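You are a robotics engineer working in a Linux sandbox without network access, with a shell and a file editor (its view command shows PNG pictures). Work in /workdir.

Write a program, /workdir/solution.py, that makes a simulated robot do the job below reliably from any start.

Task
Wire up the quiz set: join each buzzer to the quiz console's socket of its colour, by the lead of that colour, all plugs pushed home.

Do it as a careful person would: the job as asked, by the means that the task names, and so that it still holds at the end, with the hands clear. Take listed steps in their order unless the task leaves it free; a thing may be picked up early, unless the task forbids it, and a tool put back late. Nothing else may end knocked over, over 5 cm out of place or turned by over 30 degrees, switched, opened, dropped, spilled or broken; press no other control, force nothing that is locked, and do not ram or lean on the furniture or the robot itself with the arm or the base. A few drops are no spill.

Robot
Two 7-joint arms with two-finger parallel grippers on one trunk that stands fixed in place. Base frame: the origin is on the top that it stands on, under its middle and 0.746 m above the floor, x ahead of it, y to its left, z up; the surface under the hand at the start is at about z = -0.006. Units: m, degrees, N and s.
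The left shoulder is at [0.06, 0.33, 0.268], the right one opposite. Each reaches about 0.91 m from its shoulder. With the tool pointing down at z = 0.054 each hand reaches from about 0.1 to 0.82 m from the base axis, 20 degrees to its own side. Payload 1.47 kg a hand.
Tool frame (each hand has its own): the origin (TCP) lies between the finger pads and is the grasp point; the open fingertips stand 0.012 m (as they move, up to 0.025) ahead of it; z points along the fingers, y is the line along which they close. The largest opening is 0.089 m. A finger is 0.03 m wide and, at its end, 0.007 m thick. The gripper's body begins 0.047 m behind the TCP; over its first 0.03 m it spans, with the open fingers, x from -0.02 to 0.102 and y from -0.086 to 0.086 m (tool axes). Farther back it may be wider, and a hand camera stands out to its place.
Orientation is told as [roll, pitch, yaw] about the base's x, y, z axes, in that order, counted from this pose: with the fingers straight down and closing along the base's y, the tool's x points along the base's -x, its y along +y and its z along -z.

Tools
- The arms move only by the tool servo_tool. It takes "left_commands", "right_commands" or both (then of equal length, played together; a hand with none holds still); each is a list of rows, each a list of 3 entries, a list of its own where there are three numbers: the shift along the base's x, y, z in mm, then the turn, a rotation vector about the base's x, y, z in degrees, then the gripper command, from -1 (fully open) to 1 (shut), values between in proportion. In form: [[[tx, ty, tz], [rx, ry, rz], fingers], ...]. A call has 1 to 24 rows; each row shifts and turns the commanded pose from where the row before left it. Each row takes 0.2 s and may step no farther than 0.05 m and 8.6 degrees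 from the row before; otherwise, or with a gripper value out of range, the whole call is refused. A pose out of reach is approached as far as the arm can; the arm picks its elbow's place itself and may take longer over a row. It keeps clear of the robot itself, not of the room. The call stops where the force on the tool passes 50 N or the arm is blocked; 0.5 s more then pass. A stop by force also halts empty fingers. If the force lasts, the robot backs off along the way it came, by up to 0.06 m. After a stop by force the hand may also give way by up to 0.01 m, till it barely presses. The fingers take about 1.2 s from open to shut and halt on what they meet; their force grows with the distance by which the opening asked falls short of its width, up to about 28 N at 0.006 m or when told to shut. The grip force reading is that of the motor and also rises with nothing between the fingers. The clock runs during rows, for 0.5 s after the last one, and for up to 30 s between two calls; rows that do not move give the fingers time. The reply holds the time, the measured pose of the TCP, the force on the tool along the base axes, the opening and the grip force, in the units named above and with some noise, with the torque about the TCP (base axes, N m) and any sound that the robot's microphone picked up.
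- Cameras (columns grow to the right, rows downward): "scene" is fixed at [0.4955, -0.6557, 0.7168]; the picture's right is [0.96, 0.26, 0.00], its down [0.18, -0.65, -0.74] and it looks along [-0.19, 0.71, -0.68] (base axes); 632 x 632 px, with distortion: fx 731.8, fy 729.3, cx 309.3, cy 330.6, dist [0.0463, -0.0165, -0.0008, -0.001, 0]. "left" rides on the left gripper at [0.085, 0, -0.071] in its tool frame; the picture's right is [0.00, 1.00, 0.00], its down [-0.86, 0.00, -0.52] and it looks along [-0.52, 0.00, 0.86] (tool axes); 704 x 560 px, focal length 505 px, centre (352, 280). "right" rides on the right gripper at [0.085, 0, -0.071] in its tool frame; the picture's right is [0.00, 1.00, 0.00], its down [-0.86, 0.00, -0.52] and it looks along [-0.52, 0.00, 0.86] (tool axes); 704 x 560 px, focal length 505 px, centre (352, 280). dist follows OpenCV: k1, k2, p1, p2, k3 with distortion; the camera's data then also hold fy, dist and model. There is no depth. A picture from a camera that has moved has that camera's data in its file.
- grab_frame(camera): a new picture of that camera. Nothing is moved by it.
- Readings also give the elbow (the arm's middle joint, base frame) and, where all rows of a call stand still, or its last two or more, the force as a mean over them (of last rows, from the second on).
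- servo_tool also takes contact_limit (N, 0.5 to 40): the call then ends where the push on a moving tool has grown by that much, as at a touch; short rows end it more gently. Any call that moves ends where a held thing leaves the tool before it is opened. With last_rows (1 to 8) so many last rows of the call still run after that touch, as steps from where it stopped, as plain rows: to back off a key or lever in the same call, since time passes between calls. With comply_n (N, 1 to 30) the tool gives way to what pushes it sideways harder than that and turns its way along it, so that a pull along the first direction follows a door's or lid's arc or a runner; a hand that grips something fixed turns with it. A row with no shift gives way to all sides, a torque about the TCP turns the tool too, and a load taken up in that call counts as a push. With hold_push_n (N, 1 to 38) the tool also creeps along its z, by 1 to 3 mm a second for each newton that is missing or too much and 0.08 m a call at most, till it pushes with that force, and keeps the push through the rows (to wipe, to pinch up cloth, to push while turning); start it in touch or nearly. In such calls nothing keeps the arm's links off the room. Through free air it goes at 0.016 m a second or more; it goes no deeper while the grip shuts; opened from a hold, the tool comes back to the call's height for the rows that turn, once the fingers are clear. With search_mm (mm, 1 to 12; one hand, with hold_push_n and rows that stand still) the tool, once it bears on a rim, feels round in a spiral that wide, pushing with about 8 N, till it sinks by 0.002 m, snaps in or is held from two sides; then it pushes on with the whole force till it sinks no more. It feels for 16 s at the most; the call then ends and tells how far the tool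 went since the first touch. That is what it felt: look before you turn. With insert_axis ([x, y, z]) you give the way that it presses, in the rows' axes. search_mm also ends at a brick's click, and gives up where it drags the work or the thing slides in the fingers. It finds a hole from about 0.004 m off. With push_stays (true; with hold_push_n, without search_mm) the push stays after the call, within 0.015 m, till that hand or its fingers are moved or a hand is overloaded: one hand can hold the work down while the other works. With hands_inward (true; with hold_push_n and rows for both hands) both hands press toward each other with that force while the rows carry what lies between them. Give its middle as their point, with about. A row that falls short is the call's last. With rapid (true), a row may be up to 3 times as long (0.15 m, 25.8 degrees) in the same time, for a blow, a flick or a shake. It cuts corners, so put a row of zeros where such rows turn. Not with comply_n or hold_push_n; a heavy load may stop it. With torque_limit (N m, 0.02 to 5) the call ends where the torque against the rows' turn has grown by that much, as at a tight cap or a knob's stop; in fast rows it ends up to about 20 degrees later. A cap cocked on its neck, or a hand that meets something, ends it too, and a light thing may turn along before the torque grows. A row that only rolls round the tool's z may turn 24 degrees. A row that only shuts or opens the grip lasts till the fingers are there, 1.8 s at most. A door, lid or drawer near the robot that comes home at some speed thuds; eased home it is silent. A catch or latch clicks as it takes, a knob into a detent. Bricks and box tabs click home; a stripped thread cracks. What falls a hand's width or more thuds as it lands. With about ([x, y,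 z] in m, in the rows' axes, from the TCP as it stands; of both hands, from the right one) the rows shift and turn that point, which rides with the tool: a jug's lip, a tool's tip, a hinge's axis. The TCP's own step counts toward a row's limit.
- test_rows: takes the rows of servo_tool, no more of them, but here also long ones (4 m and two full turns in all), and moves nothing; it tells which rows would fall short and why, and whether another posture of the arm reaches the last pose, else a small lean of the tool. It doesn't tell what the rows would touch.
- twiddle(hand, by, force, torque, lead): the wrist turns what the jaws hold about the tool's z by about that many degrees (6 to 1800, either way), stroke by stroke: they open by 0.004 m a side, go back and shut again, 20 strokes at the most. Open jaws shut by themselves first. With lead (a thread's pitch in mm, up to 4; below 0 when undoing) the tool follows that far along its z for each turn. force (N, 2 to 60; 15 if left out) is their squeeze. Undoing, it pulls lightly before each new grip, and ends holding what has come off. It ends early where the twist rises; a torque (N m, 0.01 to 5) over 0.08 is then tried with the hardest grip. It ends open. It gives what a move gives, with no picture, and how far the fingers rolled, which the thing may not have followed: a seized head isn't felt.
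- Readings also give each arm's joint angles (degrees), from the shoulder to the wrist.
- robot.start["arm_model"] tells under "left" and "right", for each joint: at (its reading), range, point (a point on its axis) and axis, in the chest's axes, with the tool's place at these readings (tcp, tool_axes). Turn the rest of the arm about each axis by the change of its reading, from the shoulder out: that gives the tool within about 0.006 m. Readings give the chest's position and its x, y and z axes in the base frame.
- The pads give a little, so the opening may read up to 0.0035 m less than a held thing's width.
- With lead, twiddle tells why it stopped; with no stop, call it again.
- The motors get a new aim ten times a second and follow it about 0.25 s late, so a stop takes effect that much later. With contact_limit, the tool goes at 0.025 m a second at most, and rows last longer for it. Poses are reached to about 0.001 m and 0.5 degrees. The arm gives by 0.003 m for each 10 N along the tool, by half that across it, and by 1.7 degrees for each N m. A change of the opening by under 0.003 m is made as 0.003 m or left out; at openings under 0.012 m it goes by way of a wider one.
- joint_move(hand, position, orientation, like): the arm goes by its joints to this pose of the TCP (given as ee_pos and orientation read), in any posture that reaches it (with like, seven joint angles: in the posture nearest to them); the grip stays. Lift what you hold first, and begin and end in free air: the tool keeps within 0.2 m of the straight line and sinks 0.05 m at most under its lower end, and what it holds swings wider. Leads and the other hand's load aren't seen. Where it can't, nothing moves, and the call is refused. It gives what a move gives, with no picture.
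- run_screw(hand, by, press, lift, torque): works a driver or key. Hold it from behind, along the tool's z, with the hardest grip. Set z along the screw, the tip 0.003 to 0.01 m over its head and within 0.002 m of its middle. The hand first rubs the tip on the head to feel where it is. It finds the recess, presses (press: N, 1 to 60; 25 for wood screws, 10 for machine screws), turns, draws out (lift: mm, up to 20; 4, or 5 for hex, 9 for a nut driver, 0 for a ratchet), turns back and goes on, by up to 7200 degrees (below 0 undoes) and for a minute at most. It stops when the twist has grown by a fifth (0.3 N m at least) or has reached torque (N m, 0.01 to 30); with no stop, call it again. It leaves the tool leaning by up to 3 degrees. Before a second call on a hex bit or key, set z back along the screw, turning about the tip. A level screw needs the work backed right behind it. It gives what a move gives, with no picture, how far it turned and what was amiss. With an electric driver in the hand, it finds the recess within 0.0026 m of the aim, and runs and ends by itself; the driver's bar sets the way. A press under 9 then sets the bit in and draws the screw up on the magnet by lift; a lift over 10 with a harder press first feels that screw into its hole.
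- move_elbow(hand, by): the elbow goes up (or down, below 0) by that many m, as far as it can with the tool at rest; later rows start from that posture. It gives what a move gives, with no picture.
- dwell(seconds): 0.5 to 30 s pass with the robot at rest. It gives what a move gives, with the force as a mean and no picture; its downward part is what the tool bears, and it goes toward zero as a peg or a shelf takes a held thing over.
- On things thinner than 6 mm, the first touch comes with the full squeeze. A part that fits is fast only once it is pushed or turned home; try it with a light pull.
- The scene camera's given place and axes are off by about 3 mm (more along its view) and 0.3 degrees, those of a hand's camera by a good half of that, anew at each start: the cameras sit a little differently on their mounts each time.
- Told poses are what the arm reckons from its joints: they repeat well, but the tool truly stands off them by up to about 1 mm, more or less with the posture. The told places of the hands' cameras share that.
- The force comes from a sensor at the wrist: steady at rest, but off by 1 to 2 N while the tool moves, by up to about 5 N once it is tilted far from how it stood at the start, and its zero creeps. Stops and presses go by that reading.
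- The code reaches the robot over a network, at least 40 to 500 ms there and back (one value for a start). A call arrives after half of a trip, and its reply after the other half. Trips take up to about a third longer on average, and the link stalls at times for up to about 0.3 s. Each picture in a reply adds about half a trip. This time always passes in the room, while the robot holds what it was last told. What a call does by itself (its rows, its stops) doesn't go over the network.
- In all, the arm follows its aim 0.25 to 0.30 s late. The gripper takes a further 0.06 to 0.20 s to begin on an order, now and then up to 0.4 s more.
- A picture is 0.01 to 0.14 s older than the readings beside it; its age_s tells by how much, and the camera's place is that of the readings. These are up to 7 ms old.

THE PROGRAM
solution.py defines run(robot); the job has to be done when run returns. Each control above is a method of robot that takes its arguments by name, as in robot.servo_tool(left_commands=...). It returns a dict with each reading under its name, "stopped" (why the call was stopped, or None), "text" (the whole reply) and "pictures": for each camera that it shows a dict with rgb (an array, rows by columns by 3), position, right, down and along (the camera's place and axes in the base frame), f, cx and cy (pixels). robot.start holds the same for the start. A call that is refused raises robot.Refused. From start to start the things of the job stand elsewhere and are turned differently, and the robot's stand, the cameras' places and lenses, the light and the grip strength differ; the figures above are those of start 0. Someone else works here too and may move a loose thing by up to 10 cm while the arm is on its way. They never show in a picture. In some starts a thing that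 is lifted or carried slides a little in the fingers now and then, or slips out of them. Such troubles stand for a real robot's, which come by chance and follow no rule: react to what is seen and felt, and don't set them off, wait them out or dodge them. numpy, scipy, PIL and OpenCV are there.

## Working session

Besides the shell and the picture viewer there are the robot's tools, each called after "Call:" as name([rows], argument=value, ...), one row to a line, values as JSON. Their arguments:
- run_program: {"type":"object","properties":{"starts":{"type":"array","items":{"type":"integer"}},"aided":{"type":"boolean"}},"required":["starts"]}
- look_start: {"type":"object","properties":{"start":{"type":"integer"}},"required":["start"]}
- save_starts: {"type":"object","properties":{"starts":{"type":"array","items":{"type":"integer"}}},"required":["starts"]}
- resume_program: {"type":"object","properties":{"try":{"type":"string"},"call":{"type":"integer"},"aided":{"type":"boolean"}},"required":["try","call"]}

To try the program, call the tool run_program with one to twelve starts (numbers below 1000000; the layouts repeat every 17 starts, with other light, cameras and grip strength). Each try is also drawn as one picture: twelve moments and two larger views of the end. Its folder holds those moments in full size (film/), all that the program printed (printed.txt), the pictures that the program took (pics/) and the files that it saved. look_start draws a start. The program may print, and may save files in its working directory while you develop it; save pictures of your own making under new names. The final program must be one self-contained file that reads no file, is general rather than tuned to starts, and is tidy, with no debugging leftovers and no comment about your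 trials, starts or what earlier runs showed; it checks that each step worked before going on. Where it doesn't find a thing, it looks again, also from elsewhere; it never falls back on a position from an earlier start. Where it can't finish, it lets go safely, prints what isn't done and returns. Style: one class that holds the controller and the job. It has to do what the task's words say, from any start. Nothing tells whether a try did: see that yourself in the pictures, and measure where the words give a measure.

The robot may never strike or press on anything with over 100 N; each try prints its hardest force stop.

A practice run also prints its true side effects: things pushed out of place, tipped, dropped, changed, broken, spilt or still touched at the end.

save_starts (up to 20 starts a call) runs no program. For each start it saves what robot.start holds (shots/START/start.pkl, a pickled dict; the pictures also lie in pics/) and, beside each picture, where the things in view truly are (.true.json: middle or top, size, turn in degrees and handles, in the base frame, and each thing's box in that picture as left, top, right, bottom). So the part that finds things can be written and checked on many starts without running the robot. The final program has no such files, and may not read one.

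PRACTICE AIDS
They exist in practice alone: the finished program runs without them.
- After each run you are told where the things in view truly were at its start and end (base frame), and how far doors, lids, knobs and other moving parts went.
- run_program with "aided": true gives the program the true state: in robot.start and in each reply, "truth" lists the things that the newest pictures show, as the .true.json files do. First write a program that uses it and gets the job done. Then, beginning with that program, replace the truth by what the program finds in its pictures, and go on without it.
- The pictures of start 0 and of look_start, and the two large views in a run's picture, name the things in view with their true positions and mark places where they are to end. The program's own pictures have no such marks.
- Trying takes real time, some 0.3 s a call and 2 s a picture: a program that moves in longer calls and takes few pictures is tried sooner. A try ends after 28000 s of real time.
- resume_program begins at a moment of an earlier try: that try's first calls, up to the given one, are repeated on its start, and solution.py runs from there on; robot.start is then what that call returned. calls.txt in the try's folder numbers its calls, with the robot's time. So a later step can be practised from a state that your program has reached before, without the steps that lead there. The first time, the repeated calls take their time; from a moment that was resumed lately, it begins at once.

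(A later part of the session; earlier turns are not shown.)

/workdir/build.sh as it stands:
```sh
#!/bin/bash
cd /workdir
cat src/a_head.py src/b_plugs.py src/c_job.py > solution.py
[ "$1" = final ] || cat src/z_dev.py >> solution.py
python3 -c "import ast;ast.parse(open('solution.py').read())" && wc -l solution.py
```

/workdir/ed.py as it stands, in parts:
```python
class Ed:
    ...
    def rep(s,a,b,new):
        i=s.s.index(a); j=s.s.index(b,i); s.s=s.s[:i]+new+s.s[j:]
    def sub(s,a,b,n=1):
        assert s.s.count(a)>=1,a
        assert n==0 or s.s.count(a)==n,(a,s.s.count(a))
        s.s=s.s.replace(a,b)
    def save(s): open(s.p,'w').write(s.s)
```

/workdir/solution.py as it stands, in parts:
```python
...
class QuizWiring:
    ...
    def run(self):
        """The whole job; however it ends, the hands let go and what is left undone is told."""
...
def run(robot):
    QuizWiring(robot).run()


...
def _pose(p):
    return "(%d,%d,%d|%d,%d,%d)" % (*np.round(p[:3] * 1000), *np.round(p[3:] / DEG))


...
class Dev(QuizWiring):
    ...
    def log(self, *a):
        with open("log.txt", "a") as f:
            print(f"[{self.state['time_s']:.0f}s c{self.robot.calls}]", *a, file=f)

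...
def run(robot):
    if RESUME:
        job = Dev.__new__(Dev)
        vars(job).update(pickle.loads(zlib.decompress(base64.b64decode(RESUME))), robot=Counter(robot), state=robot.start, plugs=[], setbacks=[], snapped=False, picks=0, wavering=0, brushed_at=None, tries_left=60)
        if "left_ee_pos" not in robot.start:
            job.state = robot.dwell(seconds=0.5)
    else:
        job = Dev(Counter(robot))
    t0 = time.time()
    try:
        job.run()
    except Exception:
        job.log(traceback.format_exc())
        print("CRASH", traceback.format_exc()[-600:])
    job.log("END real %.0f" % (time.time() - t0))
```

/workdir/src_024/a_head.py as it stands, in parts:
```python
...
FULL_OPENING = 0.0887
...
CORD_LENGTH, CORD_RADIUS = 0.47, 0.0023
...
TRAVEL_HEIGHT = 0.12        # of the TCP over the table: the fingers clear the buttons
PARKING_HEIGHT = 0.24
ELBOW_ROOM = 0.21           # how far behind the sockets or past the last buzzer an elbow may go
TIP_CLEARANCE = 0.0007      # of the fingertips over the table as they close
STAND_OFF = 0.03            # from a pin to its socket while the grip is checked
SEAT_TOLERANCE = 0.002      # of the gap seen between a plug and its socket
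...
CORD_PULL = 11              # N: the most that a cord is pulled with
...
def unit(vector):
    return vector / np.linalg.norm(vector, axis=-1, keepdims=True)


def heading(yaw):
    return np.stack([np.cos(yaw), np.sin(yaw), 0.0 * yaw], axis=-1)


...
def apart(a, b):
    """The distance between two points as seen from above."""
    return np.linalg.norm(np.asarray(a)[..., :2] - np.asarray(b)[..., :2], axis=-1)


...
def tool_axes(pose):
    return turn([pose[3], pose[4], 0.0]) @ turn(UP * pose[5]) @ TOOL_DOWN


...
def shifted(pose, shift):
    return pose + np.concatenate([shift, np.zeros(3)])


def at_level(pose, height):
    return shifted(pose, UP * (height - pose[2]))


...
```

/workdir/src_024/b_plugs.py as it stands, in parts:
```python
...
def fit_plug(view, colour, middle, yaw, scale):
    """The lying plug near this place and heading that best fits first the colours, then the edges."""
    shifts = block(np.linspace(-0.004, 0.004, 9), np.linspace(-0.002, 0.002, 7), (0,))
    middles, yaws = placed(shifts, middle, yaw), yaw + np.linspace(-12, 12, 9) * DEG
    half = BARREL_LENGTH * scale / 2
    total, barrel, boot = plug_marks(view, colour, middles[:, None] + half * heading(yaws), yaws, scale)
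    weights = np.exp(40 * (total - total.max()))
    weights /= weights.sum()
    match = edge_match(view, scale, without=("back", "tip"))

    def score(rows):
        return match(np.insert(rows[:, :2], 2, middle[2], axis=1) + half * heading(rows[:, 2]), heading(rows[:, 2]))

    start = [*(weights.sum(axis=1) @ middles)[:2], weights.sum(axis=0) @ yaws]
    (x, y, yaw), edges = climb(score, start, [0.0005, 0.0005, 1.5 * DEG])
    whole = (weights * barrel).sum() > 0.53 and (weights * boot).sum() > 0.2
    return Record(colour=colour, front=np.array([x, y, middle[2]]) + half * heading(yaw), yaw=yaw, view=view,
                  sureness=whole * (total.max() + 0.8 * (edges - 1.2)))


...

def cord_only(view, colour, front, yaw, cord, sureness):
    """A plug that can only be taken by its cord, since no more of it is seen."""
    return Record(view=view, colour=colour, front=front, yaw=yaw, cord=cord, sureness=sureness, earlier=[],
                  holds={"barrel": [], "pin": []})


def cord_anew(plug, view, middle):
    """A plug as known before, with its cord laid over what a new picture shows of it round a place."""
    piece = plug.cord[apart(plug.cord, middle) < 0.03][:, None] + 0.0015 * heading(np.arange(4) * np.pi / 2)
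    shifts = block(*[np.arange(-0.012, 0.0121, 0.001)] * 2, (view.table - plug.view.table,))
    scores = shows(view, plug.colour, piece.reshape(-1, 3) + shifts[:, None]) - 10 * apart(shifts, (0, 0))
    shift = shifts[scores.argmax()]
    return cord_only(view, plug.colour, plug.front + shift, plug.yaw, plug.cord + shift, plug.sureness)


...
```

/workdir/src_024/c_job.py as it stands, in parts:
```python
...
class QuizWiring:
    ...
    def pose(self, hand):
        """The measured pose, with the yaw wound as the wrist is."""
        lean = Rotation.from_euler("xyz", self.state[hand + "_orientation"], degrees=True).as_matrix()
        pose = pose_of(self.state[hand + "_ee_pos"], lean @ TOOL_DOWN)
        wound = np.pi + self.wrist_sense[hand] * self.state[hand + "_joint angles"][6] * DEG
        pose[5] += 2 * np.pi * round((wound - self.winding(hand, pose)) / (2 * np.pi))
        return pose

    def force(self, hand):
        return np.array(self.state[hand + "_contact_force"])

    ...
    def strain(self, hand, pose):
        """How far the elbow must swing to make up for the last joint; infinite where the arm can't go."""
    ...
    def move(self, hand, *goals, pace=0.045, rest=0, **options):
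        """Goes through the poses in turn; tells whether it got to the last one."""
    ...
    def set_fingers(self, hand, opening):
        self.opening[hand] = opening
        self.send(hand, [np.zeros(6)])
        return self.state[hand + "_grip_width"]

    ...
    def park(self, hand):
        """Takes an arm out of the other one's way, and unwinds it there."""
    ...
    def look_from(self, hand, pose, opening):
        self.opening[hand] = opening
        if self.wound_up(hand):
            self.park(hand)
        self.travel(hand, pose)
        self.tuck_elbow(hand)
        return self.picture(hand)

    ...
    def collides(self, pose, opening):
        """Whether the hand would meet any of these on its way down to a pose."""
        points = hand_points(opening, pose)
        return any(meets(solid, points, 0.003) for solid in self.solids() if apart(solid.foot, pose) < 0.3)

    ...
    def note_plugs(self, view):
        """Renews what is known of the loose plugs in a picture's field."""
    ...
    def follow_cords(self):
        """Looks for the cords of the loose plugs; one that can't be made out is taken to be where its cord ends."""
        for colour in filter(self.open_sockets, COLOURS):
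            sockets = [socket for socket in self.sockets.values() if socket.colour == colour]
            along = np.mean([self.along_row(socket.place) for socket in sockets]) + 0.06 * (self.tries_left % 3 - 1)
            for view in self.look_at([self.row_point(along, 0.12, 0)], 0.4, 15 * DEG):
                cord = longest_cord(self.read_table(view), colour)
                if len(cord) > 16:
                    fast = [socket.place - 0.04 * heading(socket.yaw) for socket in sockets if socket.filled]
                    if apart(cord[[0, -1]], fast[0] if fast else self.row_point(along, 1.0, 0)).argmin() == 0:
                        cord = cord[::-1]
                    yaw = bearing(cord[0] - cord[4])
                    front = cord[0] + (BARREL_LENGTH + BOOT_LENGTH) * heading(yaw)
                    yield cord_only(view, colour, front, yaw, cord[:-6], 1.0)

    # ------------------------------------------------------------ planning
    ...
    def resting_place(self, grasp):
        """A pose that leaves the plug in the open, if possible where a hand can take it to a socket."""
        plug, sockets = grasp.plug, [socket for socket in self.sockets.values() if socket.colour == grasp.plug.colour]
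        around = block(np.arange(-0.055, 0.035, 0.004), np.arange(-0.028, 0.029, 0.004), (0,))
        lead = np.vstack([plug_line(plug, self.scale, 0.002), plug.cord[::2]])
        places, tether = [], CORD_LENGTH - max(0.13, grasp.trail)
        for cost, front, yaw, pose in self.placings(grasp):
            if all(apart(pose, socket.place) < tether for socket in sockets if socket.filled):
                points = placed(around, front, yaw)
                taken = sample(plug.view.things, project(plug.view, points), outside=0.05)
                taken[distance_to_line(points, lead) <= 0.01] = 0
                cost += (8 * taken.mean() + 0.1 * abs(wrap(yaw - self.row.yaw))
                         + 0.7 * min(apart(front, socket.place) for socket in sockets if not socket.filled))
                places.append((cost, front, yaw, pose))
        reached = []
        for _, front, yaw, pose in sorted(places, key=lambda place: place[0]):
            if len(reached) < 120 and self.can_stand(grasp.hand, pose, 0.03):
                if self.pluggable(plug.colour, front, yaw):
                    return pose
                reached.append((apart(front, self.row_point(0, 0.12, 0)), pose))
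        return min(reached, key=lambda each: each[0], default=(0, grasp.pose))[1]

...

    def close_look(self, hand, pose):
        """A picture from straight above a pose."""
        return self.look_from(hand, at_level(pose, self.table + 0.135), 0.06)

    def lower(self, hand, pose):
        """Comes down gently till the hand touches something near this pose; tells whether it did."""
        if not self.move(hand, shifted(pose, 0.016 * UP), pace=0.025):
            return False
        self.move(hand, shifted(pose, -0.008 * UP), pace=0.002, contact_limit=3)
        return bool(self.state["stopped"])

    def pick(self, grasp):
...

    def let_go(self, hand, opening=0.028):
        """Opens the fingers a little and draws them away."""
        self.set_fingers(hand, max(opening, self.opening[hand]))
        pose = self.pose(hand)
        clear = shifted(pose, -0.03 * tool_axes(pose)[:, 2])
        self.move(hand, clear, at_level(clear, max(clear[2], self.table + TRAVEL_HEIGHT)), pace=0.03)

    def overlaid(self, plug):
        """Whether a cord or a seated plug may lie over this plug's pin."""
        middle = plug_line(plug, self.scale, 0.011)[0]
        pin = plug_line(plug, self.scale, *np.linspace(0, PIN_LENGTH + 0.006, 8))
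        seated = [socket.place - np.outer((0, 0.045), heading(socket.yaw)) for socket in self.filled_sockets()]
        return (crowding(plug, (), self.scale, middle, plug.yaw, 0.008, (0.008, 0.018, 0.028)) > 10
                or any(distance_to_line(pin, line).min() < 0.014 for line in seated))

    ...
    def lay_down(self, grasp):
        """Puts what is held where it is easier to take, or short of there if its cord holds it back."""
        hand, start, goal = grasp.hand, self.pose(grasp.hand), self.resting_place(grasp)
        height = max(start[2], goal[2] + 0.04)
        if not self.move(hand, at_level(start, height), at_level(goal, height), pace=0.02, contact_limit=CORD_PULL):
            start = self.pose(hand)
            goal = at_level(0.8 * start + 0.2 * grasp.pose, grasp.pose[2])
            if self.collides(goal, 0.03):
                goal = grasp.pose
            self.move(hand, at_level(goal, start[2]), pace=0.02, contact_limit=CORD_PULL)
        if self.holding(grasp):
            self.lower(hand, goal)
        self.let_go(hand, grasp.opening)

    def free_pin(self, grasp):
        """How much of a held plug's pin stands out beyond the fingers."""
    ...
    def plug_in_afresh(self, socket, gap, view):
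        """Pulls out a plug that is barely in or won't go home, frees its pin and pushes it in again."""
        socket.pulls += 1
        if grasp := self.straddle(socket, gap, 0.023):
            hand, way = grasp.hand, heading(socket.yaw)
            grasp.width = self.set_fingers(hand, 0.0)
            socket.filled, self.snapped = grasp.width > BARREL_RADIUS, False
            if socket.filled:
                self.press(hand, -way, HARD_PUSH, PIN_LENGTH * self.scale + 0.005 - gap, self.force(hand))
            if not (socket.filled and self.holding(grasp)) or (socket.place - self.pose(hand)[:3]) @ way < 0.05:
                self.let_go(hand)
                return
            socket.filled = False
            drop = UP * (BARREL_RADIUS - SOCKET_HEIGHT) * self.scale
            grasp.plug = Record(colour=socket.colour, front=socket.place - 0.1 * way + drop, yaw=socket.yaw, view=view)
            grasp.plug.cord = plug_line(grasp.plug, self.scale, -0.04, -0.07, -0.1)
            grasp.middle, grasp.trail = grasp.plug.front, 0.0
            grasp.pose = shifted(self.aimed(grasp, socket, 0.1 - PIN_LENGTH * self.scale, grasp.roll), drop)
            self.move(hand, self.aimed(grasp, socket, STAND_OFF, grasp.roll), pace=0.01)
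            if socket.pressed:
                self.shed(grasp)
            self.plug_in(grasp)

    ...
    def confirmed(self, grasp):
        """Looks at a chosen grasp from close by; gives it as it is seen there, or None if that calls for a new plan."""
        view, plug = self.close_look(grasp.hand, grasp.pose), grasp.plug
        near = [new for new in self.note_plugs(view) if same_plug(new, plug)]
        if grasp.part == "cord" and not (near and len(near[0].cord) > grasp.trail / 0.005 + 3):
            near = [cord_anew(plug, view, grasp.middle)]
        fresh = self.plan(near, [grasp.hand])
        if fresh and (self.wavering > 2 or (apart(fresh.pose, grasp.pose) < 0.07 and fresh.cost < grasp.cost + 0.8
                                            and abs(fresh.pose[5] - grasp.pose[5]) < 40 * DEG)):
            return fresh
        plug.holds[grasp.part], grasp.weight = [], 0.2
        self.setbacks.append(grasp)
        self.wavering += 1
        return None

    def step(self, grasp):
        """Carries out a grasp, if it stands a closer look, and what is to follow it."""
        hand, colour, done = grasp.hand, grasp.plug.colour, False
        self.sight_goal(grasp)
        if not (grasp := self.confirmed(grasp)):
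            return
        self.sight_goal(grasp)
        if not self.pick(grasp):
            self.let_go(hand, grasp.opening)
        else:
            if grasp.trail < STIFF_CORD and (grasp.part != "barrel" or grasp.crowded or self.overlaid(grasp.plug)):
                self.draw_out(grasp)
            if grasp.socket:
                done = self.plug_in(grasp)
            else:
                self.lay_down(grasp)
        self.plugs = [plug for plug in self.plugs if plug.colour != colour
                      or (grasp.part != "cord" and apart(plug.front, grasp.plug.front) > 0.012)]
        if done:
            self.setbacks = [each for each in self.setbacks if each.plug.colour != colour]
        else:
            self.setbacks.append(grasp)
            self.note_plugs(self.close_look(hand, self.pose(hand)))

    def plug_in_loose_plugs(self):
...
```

View /workdir/view/a.png

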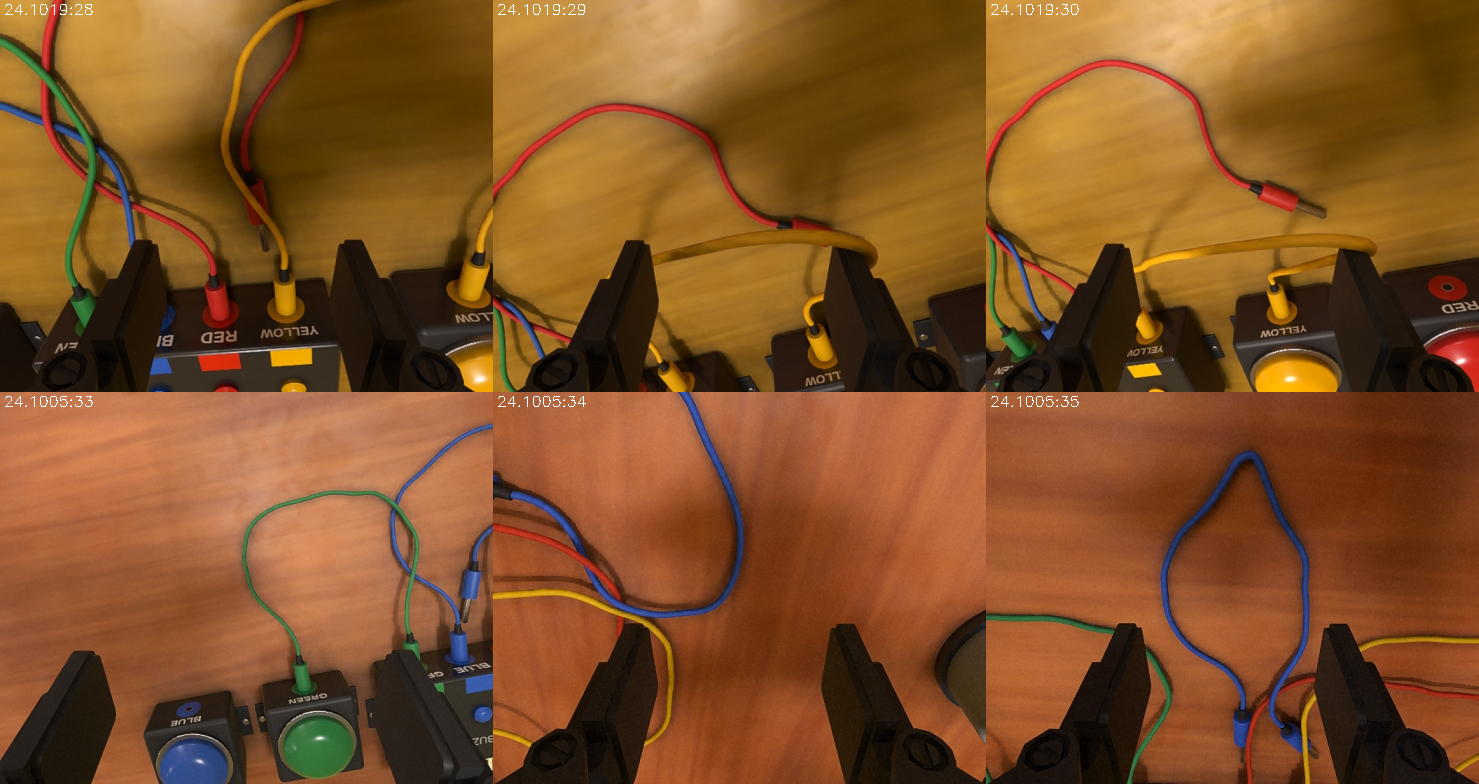

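```bash
cd /workdir && python3 - <<'E'
from ed import Ed
e=Ed('b_plugs.py')
e.sub('''def cord_only(view, colour, front, yaw, cord, sureness):
    """A plug that can only be taken by its cord, since no more of it is seen."""
    return Record(view=view, colour=colour, front=front, yaw=yaw, cord=cord, sureness=sureness, earlier=[],
                  holds={"barrel": [], "pin": []})
''','''def cord_only(view, colour, front, yaw, cord, length, sureness):
    """A plug that can only be taken by its cord, since no more of it is seen; length is what is known of the cord's."""
    return Record(view=view, colour=colour, front=front, yaw=yaw, cord=cord, length=length, sureness=sureness,
                  earlier=[], holds={"barrel": [], "pin": []})
''')
e.sub('''plug.cord + shift, plug.sureness)''','''plug.cord + shift, plug.length, plug.sureness)''')
e.sub('''                  sureness=whole * (total.max() + 0.8 * (edges - 1.2)))''','''                  length=CORD_LENGTH, sureness=whole * (total.max() + 0.8 * (edges - 1.2)))''')
e.save()
e=Ed('c_job.py')
e.sub('''                    yield cord_only(view, colour, front, yaw, cord[:-6], 1.0)
''','''                    length = min([CORD_LENGTH] + [0.005 * len(cord) + apart(cord[-1], boot) for boot in fast])
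                    yield cord_only(view, colour, front, yaw, cord[:-6], length, 1.0)
''')
e.sub('''CORD_LENGTH - max(0.13, grasp.trail)''','''min(CORD_LENGTH - 0.13, plug.length - grasp.trail)''')
e.sub('''            grasp.plug = Record(colour=socket.colour, front=socket.place - 0.1 * way + drop, yaw=socket.yaw, view=view)
''','''            grasp.plug = Record(colour=socket.colour, front=socket.place - 0.1 * way + drop, yaw=socket.yaw, view=view,
                                length=CORD_LENGTH)
''')
e.sub('''    def overlaid(self, plug):''','''    def rise_clear(self, hand):
        """Lifts a hand slowly out of the leads' reach; one that clings to a finger is given slack, so that it drops."""
        for _ in range(4):
            poses = [at_level(self.pose(hand), self.table + height) for height in (PARKING_HEIGHT, 0.2, 0.16, 0.135)]
            goal = next((pose for pose in poses if np.isfinite(self.strain(hand, pose))), poses[-1])
            unloaded = self.force(hand)
            if self.move(hand, goal, pace=0.01, contact_limit=5) or not self.state["stopped"]:
                return
            pull = (self.force(hand) - unloaded) * [1, 1, 0] + heading(self.row.yaw)
            self.move(hand, shifted(self.pose(hand), 0.08 * unit(pull)), pace=0.01, contact_limit=CORD_PULL)

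    def overlaid(self, plug):''')
e.sub('''            self.note_plugs(self.close_look(hand, self.pose(hand)))
''','''            self.rise_clear(hand)
            self.note_plugs(self.look_from(hand, self.pose(hand), FULL_OPENING))
''')
e.sub('''    def close_look(self, hand, pose):
        """A picture from straight above a pose."""
        return self.look_from(hand, at_level(pose, self.table + 0.135), 0.06)

''','')
e.sub('''        view, plug = self.close_look(grasp.hand, grasp.pose), grasp.plug
''','''        view, plug = self.look_from(grasp.hand, at_level(grasp.pose, self.table + LOOKING_HEIGHT), 0.06), grasp.plug
''')
e.sub('''            poses = [at_level(self.pose(hand), self.table + height) for height in (PARKING_HEIGHT, 0.2, 0.16, 0.135)]
''','''            heights = self.table + np.linspace(PARKING_HEIGHT, LOOKING_HEIGHT, 4)
            poses = [at_level(self.pose(hand), height) for height in heights]
''')
e.save()
e=Ed('a_head.py')
e.sub('''PARKING_HEIGHT = 0.24
''','''LOOKING_HEIGHT = 0.135      # for a close look at a plug
PARKING_HEIGHT = 0.24       # higher than a lead reaches
''')
e.save()
e=Ed('z_dev.py')
e.save()
E
grep -n "close_look" src/*; ./build.sh dev; cat mkresume.py
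```

```text
1903 solution.py
import sys,glob,base64,zlib,os
# mkresume.py run start call : dev build that resumes from job_<call>.bin
f=f'/workdir/runs/{int(sys.argv[1]):03d}_start{sys.argv[2]}/job_{int(sys.argv[3]):04d}.bin'
os.system('/workdir/build.sh dev')
s=open('/workdir/solution.py').read().replace('RESUME = None','RESUME = %r'%base64.b64encode(zlib.compress(open(f,'rb').read())).decode())
open('/workdir/solution.py','w').write(s)
```

```bash
cd /workdir && python3 mkresume.py 24 1019 208 && python3 - <<'E'
s=open('/workdir/solution.py').read()
s=s.replace('''    t0 = time.time()
    try:
        job.run()''','''    t0 = time.time()
    try:
        job.opening["left"] = 0.014
        job.rise_clear("left")
        job.log("risen", _pose(job.pose("left")), job.force("left"))
        job.note_plugs(job.look_from("left", job.pose("left"), FULL_OPENING))
        job.run()''')
open('/workdir/solution.py','w').write(s)
E
```

```text
1903 solution.py
```

Call:
resume_program(try="024_start1019", call=222)

```text
start 1019: the program ran to its end; ended at 585 s after 88 calls; force stops 0; side effects: none; picture: runs/025_start1019/film.png
truly, at the start (base frame, m): yellow lead middle [0.219, 0.207, -0.007]; yellow plug middle [0.358, 0.196, -0.003], turned -77.0 degrees; yellow plug middle [0.327, 0.255, -0.003], turned -87.0 degrees; red lead middle [0.271, 0.013, -0.006]; red plug middle [0.404, 0.011, -0.003], turned -75.0 degrees; red plug middle [0.385, 0.079, -0.003], turned -75.0 degrees; blue lead middle [0.213, -0.102, -0.007]; blue plug middle [0.344, -0.075, -0.002], turned -95.0 degrees; blue plug middle [0.339, -0.147, -0.003], turned -96.0 degrees; green lead middle [0.291, -0.319, -0.007]; green plug middle [0.422, -0.298, -0.003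], turned -97.0 degrees; green plug middle [0.415, -0.39, -0.003], turned -106.0 degrees
truly, at the end (base frame, m): yellow lead middle [0.318, 0.163, 0.002]; yellow plug middle [0.446, 0.223, 0.019], turned -88.0 degrees; red lead middle [0.353, 0.163, 0.005]; red plug middle [0.442, 0.358, 0.019], turned -88.0 degrees; blue lead middle [0.352, -0.134, 0.0]; green lead middle [0.328, -0.112, 0.001]
All eight plugs are home.
```

```bash
cd /workdir && cut -c1-200 runs/025_start1019/log.txt | head -50; ls runs/025_start1019/*.pkl | head -20
```

```text
[396s c1]   SEND left {'contact_limit': 5} LIMIT heard None F [ 2.7 -0.5 -2.2] w 0.0135
[404s c3] risen (352,211,231|0,0,-20) [-0.1  0.   0. ]
[406s c5]  look#28 l r(0.359,0.251;53|1.9)
[406s c5] survey 
[409s c7]  look#29 l r(0.358,0.252;53|2.0)
[412s c9]  look#30 l r(0.357,0.250;54|2.0)
[420s c12]  look#31 r g(0.377,-0.303;-60|1.8)
[420s c12] step l red barrel (340,227,16|0,0,54) buzzer 1.10
[428s c15]  look#32 l r(0.358,0.254;53|2.0)
[436s c20] PICK#32 ok l red barrel (341,231,16|0,0,53) ('buzzer', 0) o20 c1.0  dz 0.7 w 14.3
[440s c21]   draw 59.6
[454s c23]   grip#33 ok  prior [-28.3   0.3  19.1] fit [-27.6   0.   19.9] 0.6 F0
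[473s c35]   push in it sank [28.9 -0.9  0.4] snap peak 23
[476s c37] step r green cord (294,-238,16|0,0,342) None 2.82
[480s c39]   tuck left 0.35 -> 0.16 
[482s c41]  look#34 r
[491s c46] PICK#34 ok r green cord (313,-239,16|0,0,349) None o20 c2.8  dz 0.5 w 3.5
[506s c51]   LAID (220,-128,110|0,0,381)
[513s c54]  look#35 r g(0.311,-0.151;-31|2.1)
[513s c54] step r green barrel (294,-141,16|0,0,329) buzzer 0.94
[516s c56]  look#36 r g(0.310,-0.152;-31|2.1)
[524s c61] PICK#36 ok r green barrel (293,-141,16|0,0,329) ('buzzer', 0) o26 c0.9  dz 0.3 w 14.0
[528s c62]   draw 59.7
[542s c64]   grip#37 ok  prior [-20.2   1.1  17.8] fit [-20.2   0.5  18.2] 0.3 F1
[565s c74]   push in it sank [28.8 -0.5  0. ] snap peak 23
[569s c78]   seat#38 blue buzzer 0.1
[571s c80]   seat#39 green buzzer 0.1
[577s c83]   seat#40 green console -0.0
[577s c83]   seat#40 blue console 0.1
[577s c83]   seat#40 red console 0.3
[577s c83]   seat#40 yellow console 0.2
[580s c85]   seat#41 yellow buzzer 0.1
[582s c87]   seat#42 red buzzer 0.1
[582s c87] INSPECT True
[585s c88] END real 288
runs/025_start1019/grip_033.pkl
runs/025_start1019/grip_037.pkl
runs/025_start1019/seat_038.pkl
runs/025_start1019/seat_039.pkl
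runs/025_start1019/seat_040.pkl
runs/025_start1019/seat_041.pkl
runs/025_start1019/seat_042.pkl
runs/025_start1019/table_028.pkl
runs/025_start1019/table_029.pkl
runs/025_start1019/table_030.pkl
runs/025_start1019/table_031.pkl
runs/025_start1019/table_032.pkl
runs/025_start1019/table_034.pkl
runs/025_start1019/table_035.pkl
runs/025_start1019/table_036.pkl
```

```bash
cd /workdir && python3 - <<'E'
from ed import Ed
e=Ed('c_job.py')
e.rep('''    def let_go(self, hand, opening=0.028):''','''    def overlaid(self, plug):''','''    def let_go(self, hand):
        """Opens the fingers a little and draws them away."""
        self.set_fingers(hand, max(LOOSE_OPENING, self.opening[hand]))
        pose = self.pose(hand)
        clear = shifted(pose, -0.03 * tool_axes(pose)[:, 2])
        self.move(hand, clear, at_level(clear, max(clear[2], self.table + TRAVEL_HEIGHT)), pace=0.03)

    def rise_clear(self, hand, opening):
        """Lets go among the leads and rises slowly; one that clings to a finger is given slack, so that it drops."""
        opening = self.set_fingers(hand, max(opening, self.opening[hand]))
        for _ in range(4):
            start, unloaded = self.pose(hand), self.force(hand)
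            goals = [at_level(start, self.table + height) for height in np.linspace(PARKING_HEIGHT, LOOKING_HEIGHT, 4)]
            goal = next((pose for pose in goals if np.isfinite(self.strain(hand, pose))), goals[-1])
            if self.move(hand, goal, pace=0.01, contact_limit=5) or not self.state["stopped"]:
                return
            pull = (self.force(hand) - unloaded) * [1, 1, 0] + heading(self.row.yaw)
            goal = shifted(self.pose(hand), 0.08 * unit(pull))
            if not self.collides(goal, opening):
                self.move(hand, goal, pace=0.01, contact_limit=CORD_PULL)

''')
e.sub('''        self.let_go(hand, grasp.opening)

    def free_pin''','''        self.rise_clear(hand, grasp.opening)

    def free_pin''')
e.sub('''            self.let_go(hand, grasp.opening)
''','''            self.rise_clear(hand, grasp.opening)
''')
e.sub('''            self.rise_clear(hand)
''','')
e.sub('''                            opening=0.028)''','''                            opening=LOOSE_OPENING)''')
e.sub('''contact_limit=3)
                self.let_go(hand)
            self.park(hand)''','''contact_limit=3)
                self.rise_clear(hand, LOOSE_OPENING)
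            self.park(hand)''')
e.save()
e=Ed('a_head.py')
e.sub('''STAND_OFF = 0.03 ''','''LOOSE_OPENING = 0.028       # of the fingers round a plug that they don't hold
STAND_OFF = 0.03 ''')
e.save()
E
grep -n "let_go\|rise_clear" src/c_job.py; sed -n '/def withdraw/,/def wire_up/p' src/c_job.py; ./build.sh final;  awk 'length>120{print FNR": "$0}' solution.py; ./build.sh dev; python3 showpk.py view/a.png 2 0.8 25.1019:28 25.1019:35
```

```text
694:    def let_go(self, hand):
701:    def rise_clear(self, hand, opening):
765:        self.rise_clear(hand, grasp.opening)
862:        self.let_go(hand)
888:        self.let_go(grasp.hand)
902:            self.let_go(hand)
914:                self.let_go(hand)
986:            self.rise_clear(hand, grasp.opening)
1027:                self.rise_clear(hand, LOOSE_OPENING)
    def withdraw(self):
        """Sets down whatever a hand still holds and takes both hands clear of the work."""
        for hand in HANDS:
            if self.opening[hand] < 0.02:
                self.move(hand, at_level(self.pose(hand), self.table + FINGER_REACH), pace=0.004, contact_limit=3)
                self.rise_clear(hand, LOOSE_OPENING)
            self.park(hand)

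    def wire_up(self):
1675 solution.py
1905 solution.py
```

View /workdir/view/a.png

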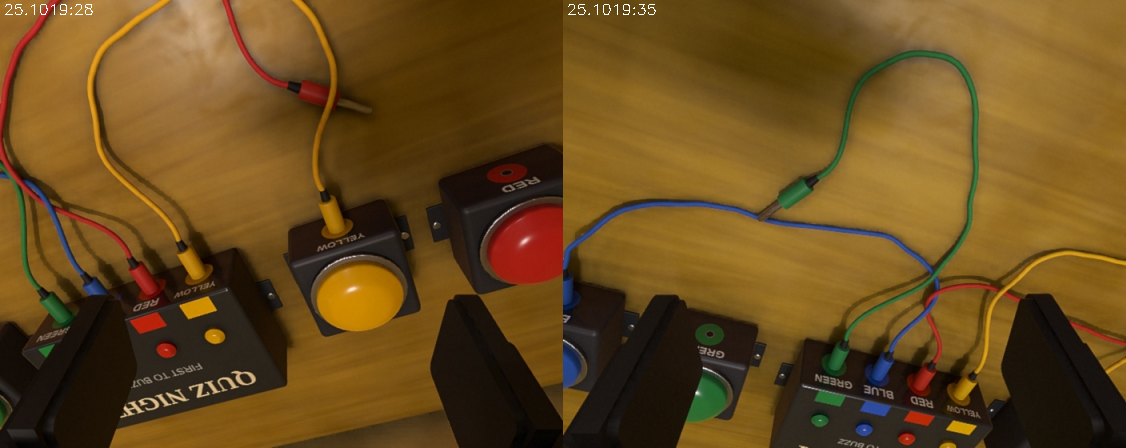

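Call:
run_program(starts=[1013,1014,1015,1016,1017,1020,1021,1022,1024,1026,1035,1036], aided=false)

```text
start 1013: the program ran to its end; ended at 550 s after 312 calls; force stops 0; side effects: none; picture: runs/026_start1013/film.png
truly, at the start (base frame, m): yellow lead middle [0.253, 0.359, -0.003]; yellow plug middle [0.334, 0.293, 0.002], turned -93.0 degrees; yellow plug middle [0.425, 0.402, 0.002], turned -90.0 degrees; red lead middle [0.263, 0.12, -0.003]; red plug middle [0.344, 0.007, 0.002], turned -130.0 degrees; red plug middle [0.411, 0.108, 0.002], turned -104.0 degrees; blue lead middle [0.242, -0.153, -0.002]; blue plug middle [0.35, -0.071, 0.002], turned -64.0 degrees; blue plug middle [0.376, -0.142, 0.002], turned -70.0 degrees; green lead middle [0.253, -0.223, -0.003]; green plug middle [0.399, -0.202, 0.002], turned -122.0 degrees; green plug middle [0.352, -0.319, 0.002], turned -120.0 degrees
truly, at the end (base frame, m): yellow lead middle [0.368, 0.172, 0.01]; yellow plug middle [0.462, 0.203, 0.023], turned -91.0 degrees; yellow plug middle [0.461, 0.074, 0.023], turned -91.0 degrees; red lead middle [0.345, 0.18, 0.006]; red plug middle [0.46, 0.026, 0.023], turned -91.0 degrees; red plug middle [0.464, 0.338, 0.023], turned -91.0 degrees; blue lead middle [0.34, -0.172, 0.005]; blue plug middle [0.459, -0.021, 0.023], turned -91.0 degrees; green lead middle [0.325, -0.143, 0.005]; green plug middle [0.459, -0.068, 0.023], turned -91.0 degrees; green plug middle [0.455, -0.197, 0.023], turned -91.0 degrees
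All eight plugs are home.

start 1014: the program ran to its end; ended at 666 s after 305 calls; force stops 0; side effects: none; picture: runs/026_start1014/film.png
truly, at the start (base frame, m): yellow lead middle [0.226, 0.342, -0.004]; yellow plug middle [0.402, 0.298, -0.001], turned -94.0 degrees; yellow plug middle [0.298, 0.41, -0.001], turned -111.0 degrees; red lead middle [0.213, 0.201, -0.005]; red plug middle [0.309, 0.157, -0.001], turned -103.0 degrees; red plug middle [0.345, 0.159, -0.001], turned -118.0 degrees; blue lead middle [0.203, -0.123, -0.005]; blue plug middle [0.308, -0.011, -0.001], turned -54.0 degrees; blue plug middle [0.268, -0.072, -0.001], turned -27.0 degrees; green lead middle [0.278, -0.255, -0.005]; green plug middle [0.436, -0.273, -0.001], turned -108.0 degrees; green plug middle [0.354, -0.311, -0.001], turned -95.0 degrees
truly, at the end (base frame, m): yellow lead middle [0.381, 0.123, 0.015]; yellow plug middle [0.465, 0.106, 0.021], turned -89.0 degrees; yellow plug middle [0.462, 0.235, 0.021], turned -89.0 degrees; red lead middle [0.348, 0.202, 0.006]; red plug middle [0.466, 0.059, 0.021], turned -90.0 degrees; red plug middle [0.46, 0.37, 0.021], turned -89.0 degrees; blue lead middle [0.353, -0.143, 0.002]; blue plug middle [0.466, 0.011, 0.021], turned -89.0 degrees; blue plug middle [0.47, -0.3, 0.021], turned -89.0 degrees; green plug middle [0.467, -0.036, 0.021], turned -89.0 degrees
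All eight plugs are home.

start 1015: the program ran to its end; ended at 545 s after 283 calls; force stops 0; side effects: none; picture: runs/026_start1015/film.png
truly, at the start (base frame, m): yellow lead middle [0.272, 0.19, 0.003]; yellow plug middle [0.414, 0.196, 0.006], turned -76.0 degrees; yellow plug middle [0.374, 0.26, 0.006], turned -70.0 degrees; red lead middle [0.278, 0.101, 0.003]; red plug middle [0.349, 0.006, 0.006], turned -125.0 degrees; red plug middle [0.411, 0.042, 0.006], turned -125.0 degrees; blue lead middle [0.322, -0.186, 0.002]; blue plug middle [0.379, -0.077, 0.006], turned -41.0 degrees; blue plug middle [0.444, -0.114, 0.006], turned -44.0 degrees; green lead middle [0.305, -0.385, 0.002]; green plug middle [0.425, -0.3, 0.006], turned -71.0 degrees; green plug middle [0.421, -0.377, 0.006], turned -61.0 degrees
truly, at the end (base frame, m): yellow lead middle [0.347, 0.118, 0.01]; yellow plug middle [0.476, 0.051, 0.028], turned -91.0 degrees; yellow plug middle [0.476, 0.179, 0.028], turned -90.0 degrees; red lead middle [0.36, 0.156, 0.01]; red plug middle [0.475, 0.003, 0.028], turned -91.0 degrees; red plug middle [0.477, 0.314, 0.028], turned -91.0 degrees; blue lead middle [0.357, -0.196, 0.011]; blue plug middle [0.475, -0.045, 0.028], turned -90.0 degrees; green lead middle [0.344, -0.16, 0.01]; green plug middle [0.475, -0.092, 0.028], turned -90.0 degrees; green plug middle [0.472, -0.221, 0.028], turned -90.0 degrees
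All eight plugs are home.

start 1016: the program ran to its end; ended at 652 s after 315 calls; force stops 0; side effects: none; picture: runs/026_start1016/film.png
truly, at the start (base frame, m): yellow lead middle [0.251, 0.203, -0.002]; yellow plug middle [0.372, 0.256, 0.001], turned -52.0 degrees; yellow plug middle [0.329, 0.311, 0.001], turned -51.0 degrees; red lead middle [0.205, 0.113, -0.003]; red plug middle [0.318, 0.044, 0.001], turned -106.0 degrees; red plug middle [0.336, 0.112, 0.001], turned -106.0 degrees; blue lead middle [0.206, -0.091, -0.004]; blue plug middle [0.356, -0.058, 0.001], turned -87.0 degrees; blue plug middle [0.313, -0.151, 0.001], turned -102.0 degrees; green lead middle [0.235, -0.284, -0.004]; green plug middle [0.339, -0.264, 0.001], turned -100.0 degrees; green plug middle [0.383, -0.324, 0.001], turned -97.0 degrees
truly, at the end (base frame, m): yellow lead middle [0.322, 0.164, 0.004]; yellow plug middle [0.456, 0.092, 0.022], turned -85.0 degrees; yellow plug middle [0.444, 0.221, 0.022], turned -85.0 degrees; red lead middle [0.332, 0.192, 0.004]; red plug middle [0.46, 0.045, 0.022], turned -86.0 degrees; red plug middle [0.433, 0.355, 0.022], turned -85.0 degrees; blue lead middle [0.36, -0.163, 0.005]; blue plug middle [0.464, -0.002, 0.022], turned -85.0 degrees; blue plug middle [0.488, -0.312, 0.022], turned -85.0 degrees; green lead middle [0.344, -0.132, 0.004]; green plug middle [0.468, -0.049, 0.022], turned -85.0 degrees; green plug middle [0.477, -0.178, 0.022], turned -85.0 degrees
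All eight plugs are home.

start 1017: the program ran to its end; ended at 715 s after 341 calls; force stops 0; side effects: none; picture: runs/026_start1017/film.png
truly, at the start (base frame, m): yellow lead middle [0.332, 0.441, -0.006]; yellow plug middle [0.375, 0.289, -0.002], turned -165.0 degrees; yellow plug middle [0.379, 0.369, -0.002], turned 178.0 degrees; red lead middle [0.3, 0.144, -0.004]; red plug middle [0.426, 0.058, -0.002], turned -112.0 degrees; red plug middle [0.435, 0.193, -0.002], turned -84.0 degrees; blue lead middle [0.26, 0.035, -0.006]; blue plug middle [0.403, 0.002, -0.002], turned -102.0 degrees; blue plug middle [0.326, -0.082, -0.002], turned -141.0 degrees; green lead middle [0.142, -0.183, -0.006]; green plug middle [0.296, -0.184, -0.002], turned -94.0 degrees; green plug middle [0.234, -0.209, -0.002], turned -85.0 degrees
truly, at the end (base frame, m): yellow lead middle [0.351, 0.212, 0.002]; yellow plug middle [0.487, 0.259, 0.019], turned -97.0 degrees; red lead middle [0.367, 0.245, 0.002]; red plug middle [0.502, 0.393, 0.019], turned -96.0 degrees; blue lead middle [0.337, -0.081, 0.008]; blue plug middle [0.424, -0.273, 0.019], turned -97.0 degrees; green lead middle [0.347, -0.09, 0.007]; green plug middle [0.44, -0.139, 0.019], turned -96.0 degrees
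All eight plugs are home.

start 1020: the program ran to its end; ended at 692 s after 320 calls; force stops 0; side effects: none; picture: runs/026_start1020/film.png
truly, at the start (base frame, m): yellow lead middle [0.247, 0.342, -0.004]; yellow plug middle [0.393, 0.335, 0.001], turned -73.0 degrees; yellow plug middle [0.351, 0.408, 0.001], turned -93.0 degrees; red lead middle [0.338, 0.21, -0.004]; red plug middle [0.461, 0.197, 0.001], turned -89.0 degrees; red plug middle [0.484, 0.216, 0.001], turned -92.0 degrees; blue lead middle [0.215, 0.04, -0.001]; blue plug middle [0.35, 0.103, 0.001], turned -76.0 degrees; blue plug middle [0.319, 0.047, 0.001], turned -68.0 degrees; green lead middle [0.25, -0.051, -0.003]; green plug middle [0.405, -0.118, 0.001], turned -111.0 degrees; green plug middle [0.31, -0.119, 0.001], turned -120.0 degrees
truly, at the end (base frame, m): yellow lead middle [0.361, 0.229, 0.004]; yellow plug middle [0.492, 0.17, 0.022], turned -93.0 degrees; yellow plug middle [0.497, 0.299, 0.022], turned -93.0 degrees; red lead middle [0.38, 0.299, 0.013]; red plug middle [0.49, 0.123, 0.022], turned -92.0 degrees; red plug middle [0.503, 0.434, 0.022], turned -93.0 degrees; blue lead middle [0.364, -0.062, 0.012]; blue plug middle [0.488, 0.076, 0.022], turned 87.0 degrees; green lead middle [0.355, -0.024, 0.007]; green plug middle [0.486, 0.028, 0.022], turned -93.0 degrees
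All eight plugs are home.

start 1021: the program ran to its end; ended at 663 s after 327 calls; force stops 0; side effects: none; picture: runs/026_start1021/film.png
truly, at the start (base frame, m): yellow lead middle [0.727, 0.207, -0.004]; yellow plug middle [0.667, 0.12, 0.001], turned -174.0 degrees; yellow plug middle [0.758, 0.04, 0.001], turned -172.0 degrees; red lead middle [0.429, 0.122, -0.003]; red plug middle [0.445, -0.011, 0.001], turned -158.0 degrees; red plug middle [0.51, 0.018, 0.001], turned -156.0 degrees; blue lead middle [0.295, 0.11, -0.003]; blue plug middle [0.382, 0.018, 0.001], turned -155.0 degrees; blue plug middle [0.328, -0.019, 0.001], turned -150.0 degrees; green lead middle [0.187, 0.157, -0.002]; green plug middle [0.18, 0.043, 0.001], turned 141.0 degrees; green plug middle [0.136, 0.031, 0.001], turned 178.0 degrees
truly, at the end (base frame, m): yellow lead middle [0.576, 0.049, 0.005]; yellow plug middle [0.516, -0.087, 0.022], turned -175.0 degrees; yellow plug middle [0.645, -0.075, 0.022], turned -175.0 degrees; red lead middle [0.582, 0.015, 0.009]; red plug middle [0.469, -0.091, 0.022], turned -175.0 degrees; red plug middle [0.779, -0.063, 0.022], turned -174.0 degrees; blue lead middle [0.282, -0.001, 0.006]; blue plug middle [0.422, -0.095, 0.022], turned -175.0 degrees; blue plug middle [0.112, -0.12, 0.022], turned -176.0 degrees; green lead middle [0.282, 0.022, 0.005]; green plug middle [0.375, -0.099, 0.022], turned -175.0 degrees; green plug middle [0.246, -0.109, 0.022], turned -175.0 degrees
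All eight plugs are home.

start 1022: the program ran to its end; ended at 522 s after 284 calls; force stops 0; side effects: none; picture: runs/026_start1022/film.png
truly, at the start (base frame, m): yellow lead middle [0.238, 0.098, -0.004]; yellow plug middle [0.32, 0.118, 0.0], turned -28.0 degrees; yellow plug middle [0.364, 0.216, 0.0], turned -45.0 degrees; red lead middle [0.264, -0.022, -0.001]; red plug middle [0.341, 0.014, 0.0], turned -49.0 degrees; red plug middle [0.401, 0.081, 0.0], turned -45.0 degrees; blue lead middle [0.269, -0.1, -0.004]; blue plug middle [0.395, -0.048, 0.0], turned -74.0 degrees; blue plug middle [0.403, -0.127, 0.0], turned -84.0 degrees; green lead middle [0.26, -0.266, -0.004]; green plug middle [0.386, -0.277, 0.0], turned -124.0 degrees; green plug middle [0.377, -0.357, 0.0], turned -105.0 degrees
truly, at the end (base frame, m): yellow lead middle [0.313, 0.104, 0.003]; yellow plug middle [0.44, 0.155, 0.023], turned -85.0 degrees; red lead middle [0.347, 0.091, 0.007]; red plug middle [0.429, 0.29, 0.023], turned -85.0 degrees; blue lead middle [0.36, -0.205, 0.009]; blue plug middle [0.483, -0.378, 0.023], turned -86.0 degrees
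All eight plugs are home.

start 1024: the program ran to its end; ended at 637 s after 286 calls; force stops 0; side effects: none; picture: runs/026_start1024/film.png
truly, at the start (base frame, m): yellow lead middle [0.162, 0.154, -0.007]; yellow plug middle [0.289, 0.119, -0.002], turned -94.0 degrees; yellow plug middle [0.28, 0.194, -0.002], turned -94.0 degrees; red lead middle [0.334, -0.012, -0.007]; red plug middle [0.444, -0.083, -0.002], turned -111.0 degrees; red plug middle [0.469, -0.018, -0.002], turned -110.0 degrees; blue lead middle [0.236, -0.295, -0.007]; blue plug middle [0.343, -0.277, -0.002], turned -99.0 degrees; blue plug middle [0.373, -0.304, -0.002], turned -83.0 degrees; green lead middle [0.267, -0.533, -0.007]; green plug middle [0.396, -0.423, -0.002], turned -65.0 degrees; green plug middle [0.364, -0.528, -0.002], turned -42.0 degrees
truly, at the end (base frame, m): yellow lead middle [0.355, -0.001, 0.002]; yellow plug middle [0.486, 0.052, 0.019], turned -95.0 degrees; red lead middle [0.37, 0.038, 0.0]; red plug middle [0.498, 0.186, 0.019], turned -94.0 degrees; blue lead middle [0.337, -0.314, 0.004]; blue plug middle [0.441, -0.481, 0.019], turned -95.0 degrees; green lead middle [0.328, -0.29, 0.0]; green plug middle [0.452, -0.347, 0.019], turned -95.0 degrees
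All eight plugs are home.

start 1026: the program ran to its end; ended at 812 s after 427 calls; force stops 0; side effects: none; picture: runs/026_start1026/film.png
truly, at the start (base frame, m): yellow lead middle [0.777, -0.038, -0.003]; yellow plug middle [0.806, -0.194, 0.002], turned -140.0 degrees; yellow plug middle [0.858, -0.111, 0.002], turned -160.0 degrees; red lead middle [0.636, 0.01, -0.002]; red plug middle [0.591, -0.115, 0.002], turned 175.0 degrees; red plug middle [0.661, -0.122, 0.002], turned 176.0 degrees; blue lead middle [0.496, 0.025, -0.001]; blue plug middle [0.517, -0.062, 0.002], turned 153.0 degrees; blue plug middle [0.462, -0.13, 0.002], turned 174.0 degrees; green lead middle [0.206, 0.124, -0.003]; green plug middle [0.235, -0.027, 0.002], turned -175.0 degrees; green plug middle [0.134, 0.015, 0.002], turned 161.0 degrees
truly, at the end (base frame, m): yellow lead middle [0.653, -0.075, 0.006]; yellow plug middle [0.58, -0.2, 0.023], turned 175.0 degrees; yellow plug middle [0.707, -0.211, 0.023], turned 175.0 degrees; red lead middle [0.691, -0.094, 0.005]; red plug middle [0.532, -0.196, 0.023], turned 174.0 degrees; red plug middle [0.842, -0.223, 0.023], turned 175.0 degrees; blue lead middle [0.339, -0.064, 0.008]; blue plug middle [0.484, -0.191, 0.023], turned 175.0 degrees; blue plug middle [0.175, -0.162, 0.023], turned 175.0 degrees; green lead middle [0.39, -0.05, 0.005]; green plug middle [0.436, -0.187, 0.023], turned 175.0 degrees; green plug middle [0.309, -0.175, 0.023], turned 175.0 degrees
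All eight plugs are home.

start 1035: the program ran to its end; ended at 838 s after 369 calls; force stops 1, the hardest at 65 N; side effects: none; picture: runs/026_start1035/film.png
truly, at the start (base frame, m): yellow lead middle [0.262, 0.358, -0.003]; yellow plug middle [0.348, 0.29, 0.001], turned -120.0 degrees; yellow plug middle [0.38, 0.289, 0.001], turned -124.0 degrees; red lead middle [0.332, 0.051, -0.003]; red plug middle [0.443, -0.076, 0.001], turned -127.0 degrees; red plug middle [0.416, 0.025, 0.001], turned -149.0 degrees; blue lead middle [0.252, -0.158, -0.003]; blue plug middle [0.325, -0.086, 0.001], turned -72.0 degrees; blue plug middle [0.389, -0.105, 0.001], turned -55.0 degrees; green lead middle [0.255, -0.372, -0.003]; green plug middle [0.319, -0.329, 0.001], turned -101.0 degrees; green plug middle [0.411, -0.336, 0.001], turned -67.0 degrees
truly, at the end (base frame, m): yellow lead middle [0.378, 0.053, 0.025]; yellow plug middle [0.462, 0.049, 0.022], turned -84.0 degrees; yellow plug middle [0.448, 0.179, 0.022], turned -84.0 degrees; red lead middle [0.38, 0.11, 0.019]; red plug middle [0.434, 0.313, 0.022], turned -84.0 degrees; red plug middle [0.467, 0.003, 0.022], turned -84.0 degrees; blue lead middle [0.389, -0.162, 0.016]; blue plug middle [0.471, -0.043, 0.022], turned -84.0 degrees; blue plug middle [0.501, -0.353, 0.022], turned -85.0 degrees; green lead middle [0.386, -0.185, 0.009]; green plug middle [0.487, -0.219, 0.022], turned -84.0 degrees; green plug middle [0.476, -0.089, 0.022], turned -84.0 degrees
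All eight plugs are home.

start 1036: the program ran to its end; ended at 601 s after 318 calls; force stops 0; side effects: none; picture: runs/026_start1036/film.png
truly, at the start (base frame, m): yellow plug middle [0.358, 0.196, -0.003], turned -77.0 degrees; yellow plug middle [0.327, 0.255, -0.003], turned -87.0 degrees; red lead middle [0.271, 0.013, -0.006]; red plug middle [0.404, 0.011, -0.003], turned -75.0 degrees; red plug middle [0.385, 0.079, -0.003], turned -75.0 degrees; blue lead middle [0.213, -0.102, -0.007]; blue plug middle [0.344, -0.075, -0.002], turned -95.0 degrees; blue plug middle [0.339, -0.147, -0.003], turned -96.0 degrees; green lead middle [0.291, -0.319, -0.007]; green plug middle [0.422, -0.298, -0.003], turned -97.0 degrees; green plug middle [0.415, -0.39, -0.003], turned -106.0 degrees
truly, at the end (base frame, m): yellow lead middle [0.32, 0.155, 0.0]; yellow plug middle [0.451, 0.095, 0.019], turned -88.0 degrees; yellow plug middle [0.446, 0.223, 0.019], turned -88.0 degrees; red lead middle [0.345, 0.173, 0.005]; red plug middle [0.453, 0.047, 0.019], turned -88.0 degrees; red plug middle [0.442, 0.358, 0.019], turned -88.0 degrees; blue lead middle [0.357, -0.131, 0.0]; blue plug middle [0.454, -0.001, 0.019], turned -89.0 degrees; blue plug middle [0.463, -0.312, 0.019], turned -89.0 degrees; green lead middle [0.327, -0.106, 0.001]; green plug middle [0.456, -0.049, 0.019], turned -88.0 degrees; green plug middle [0.459, -0.177, 0.019], turned -88.0 degrees
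All eight plugs are home.
```

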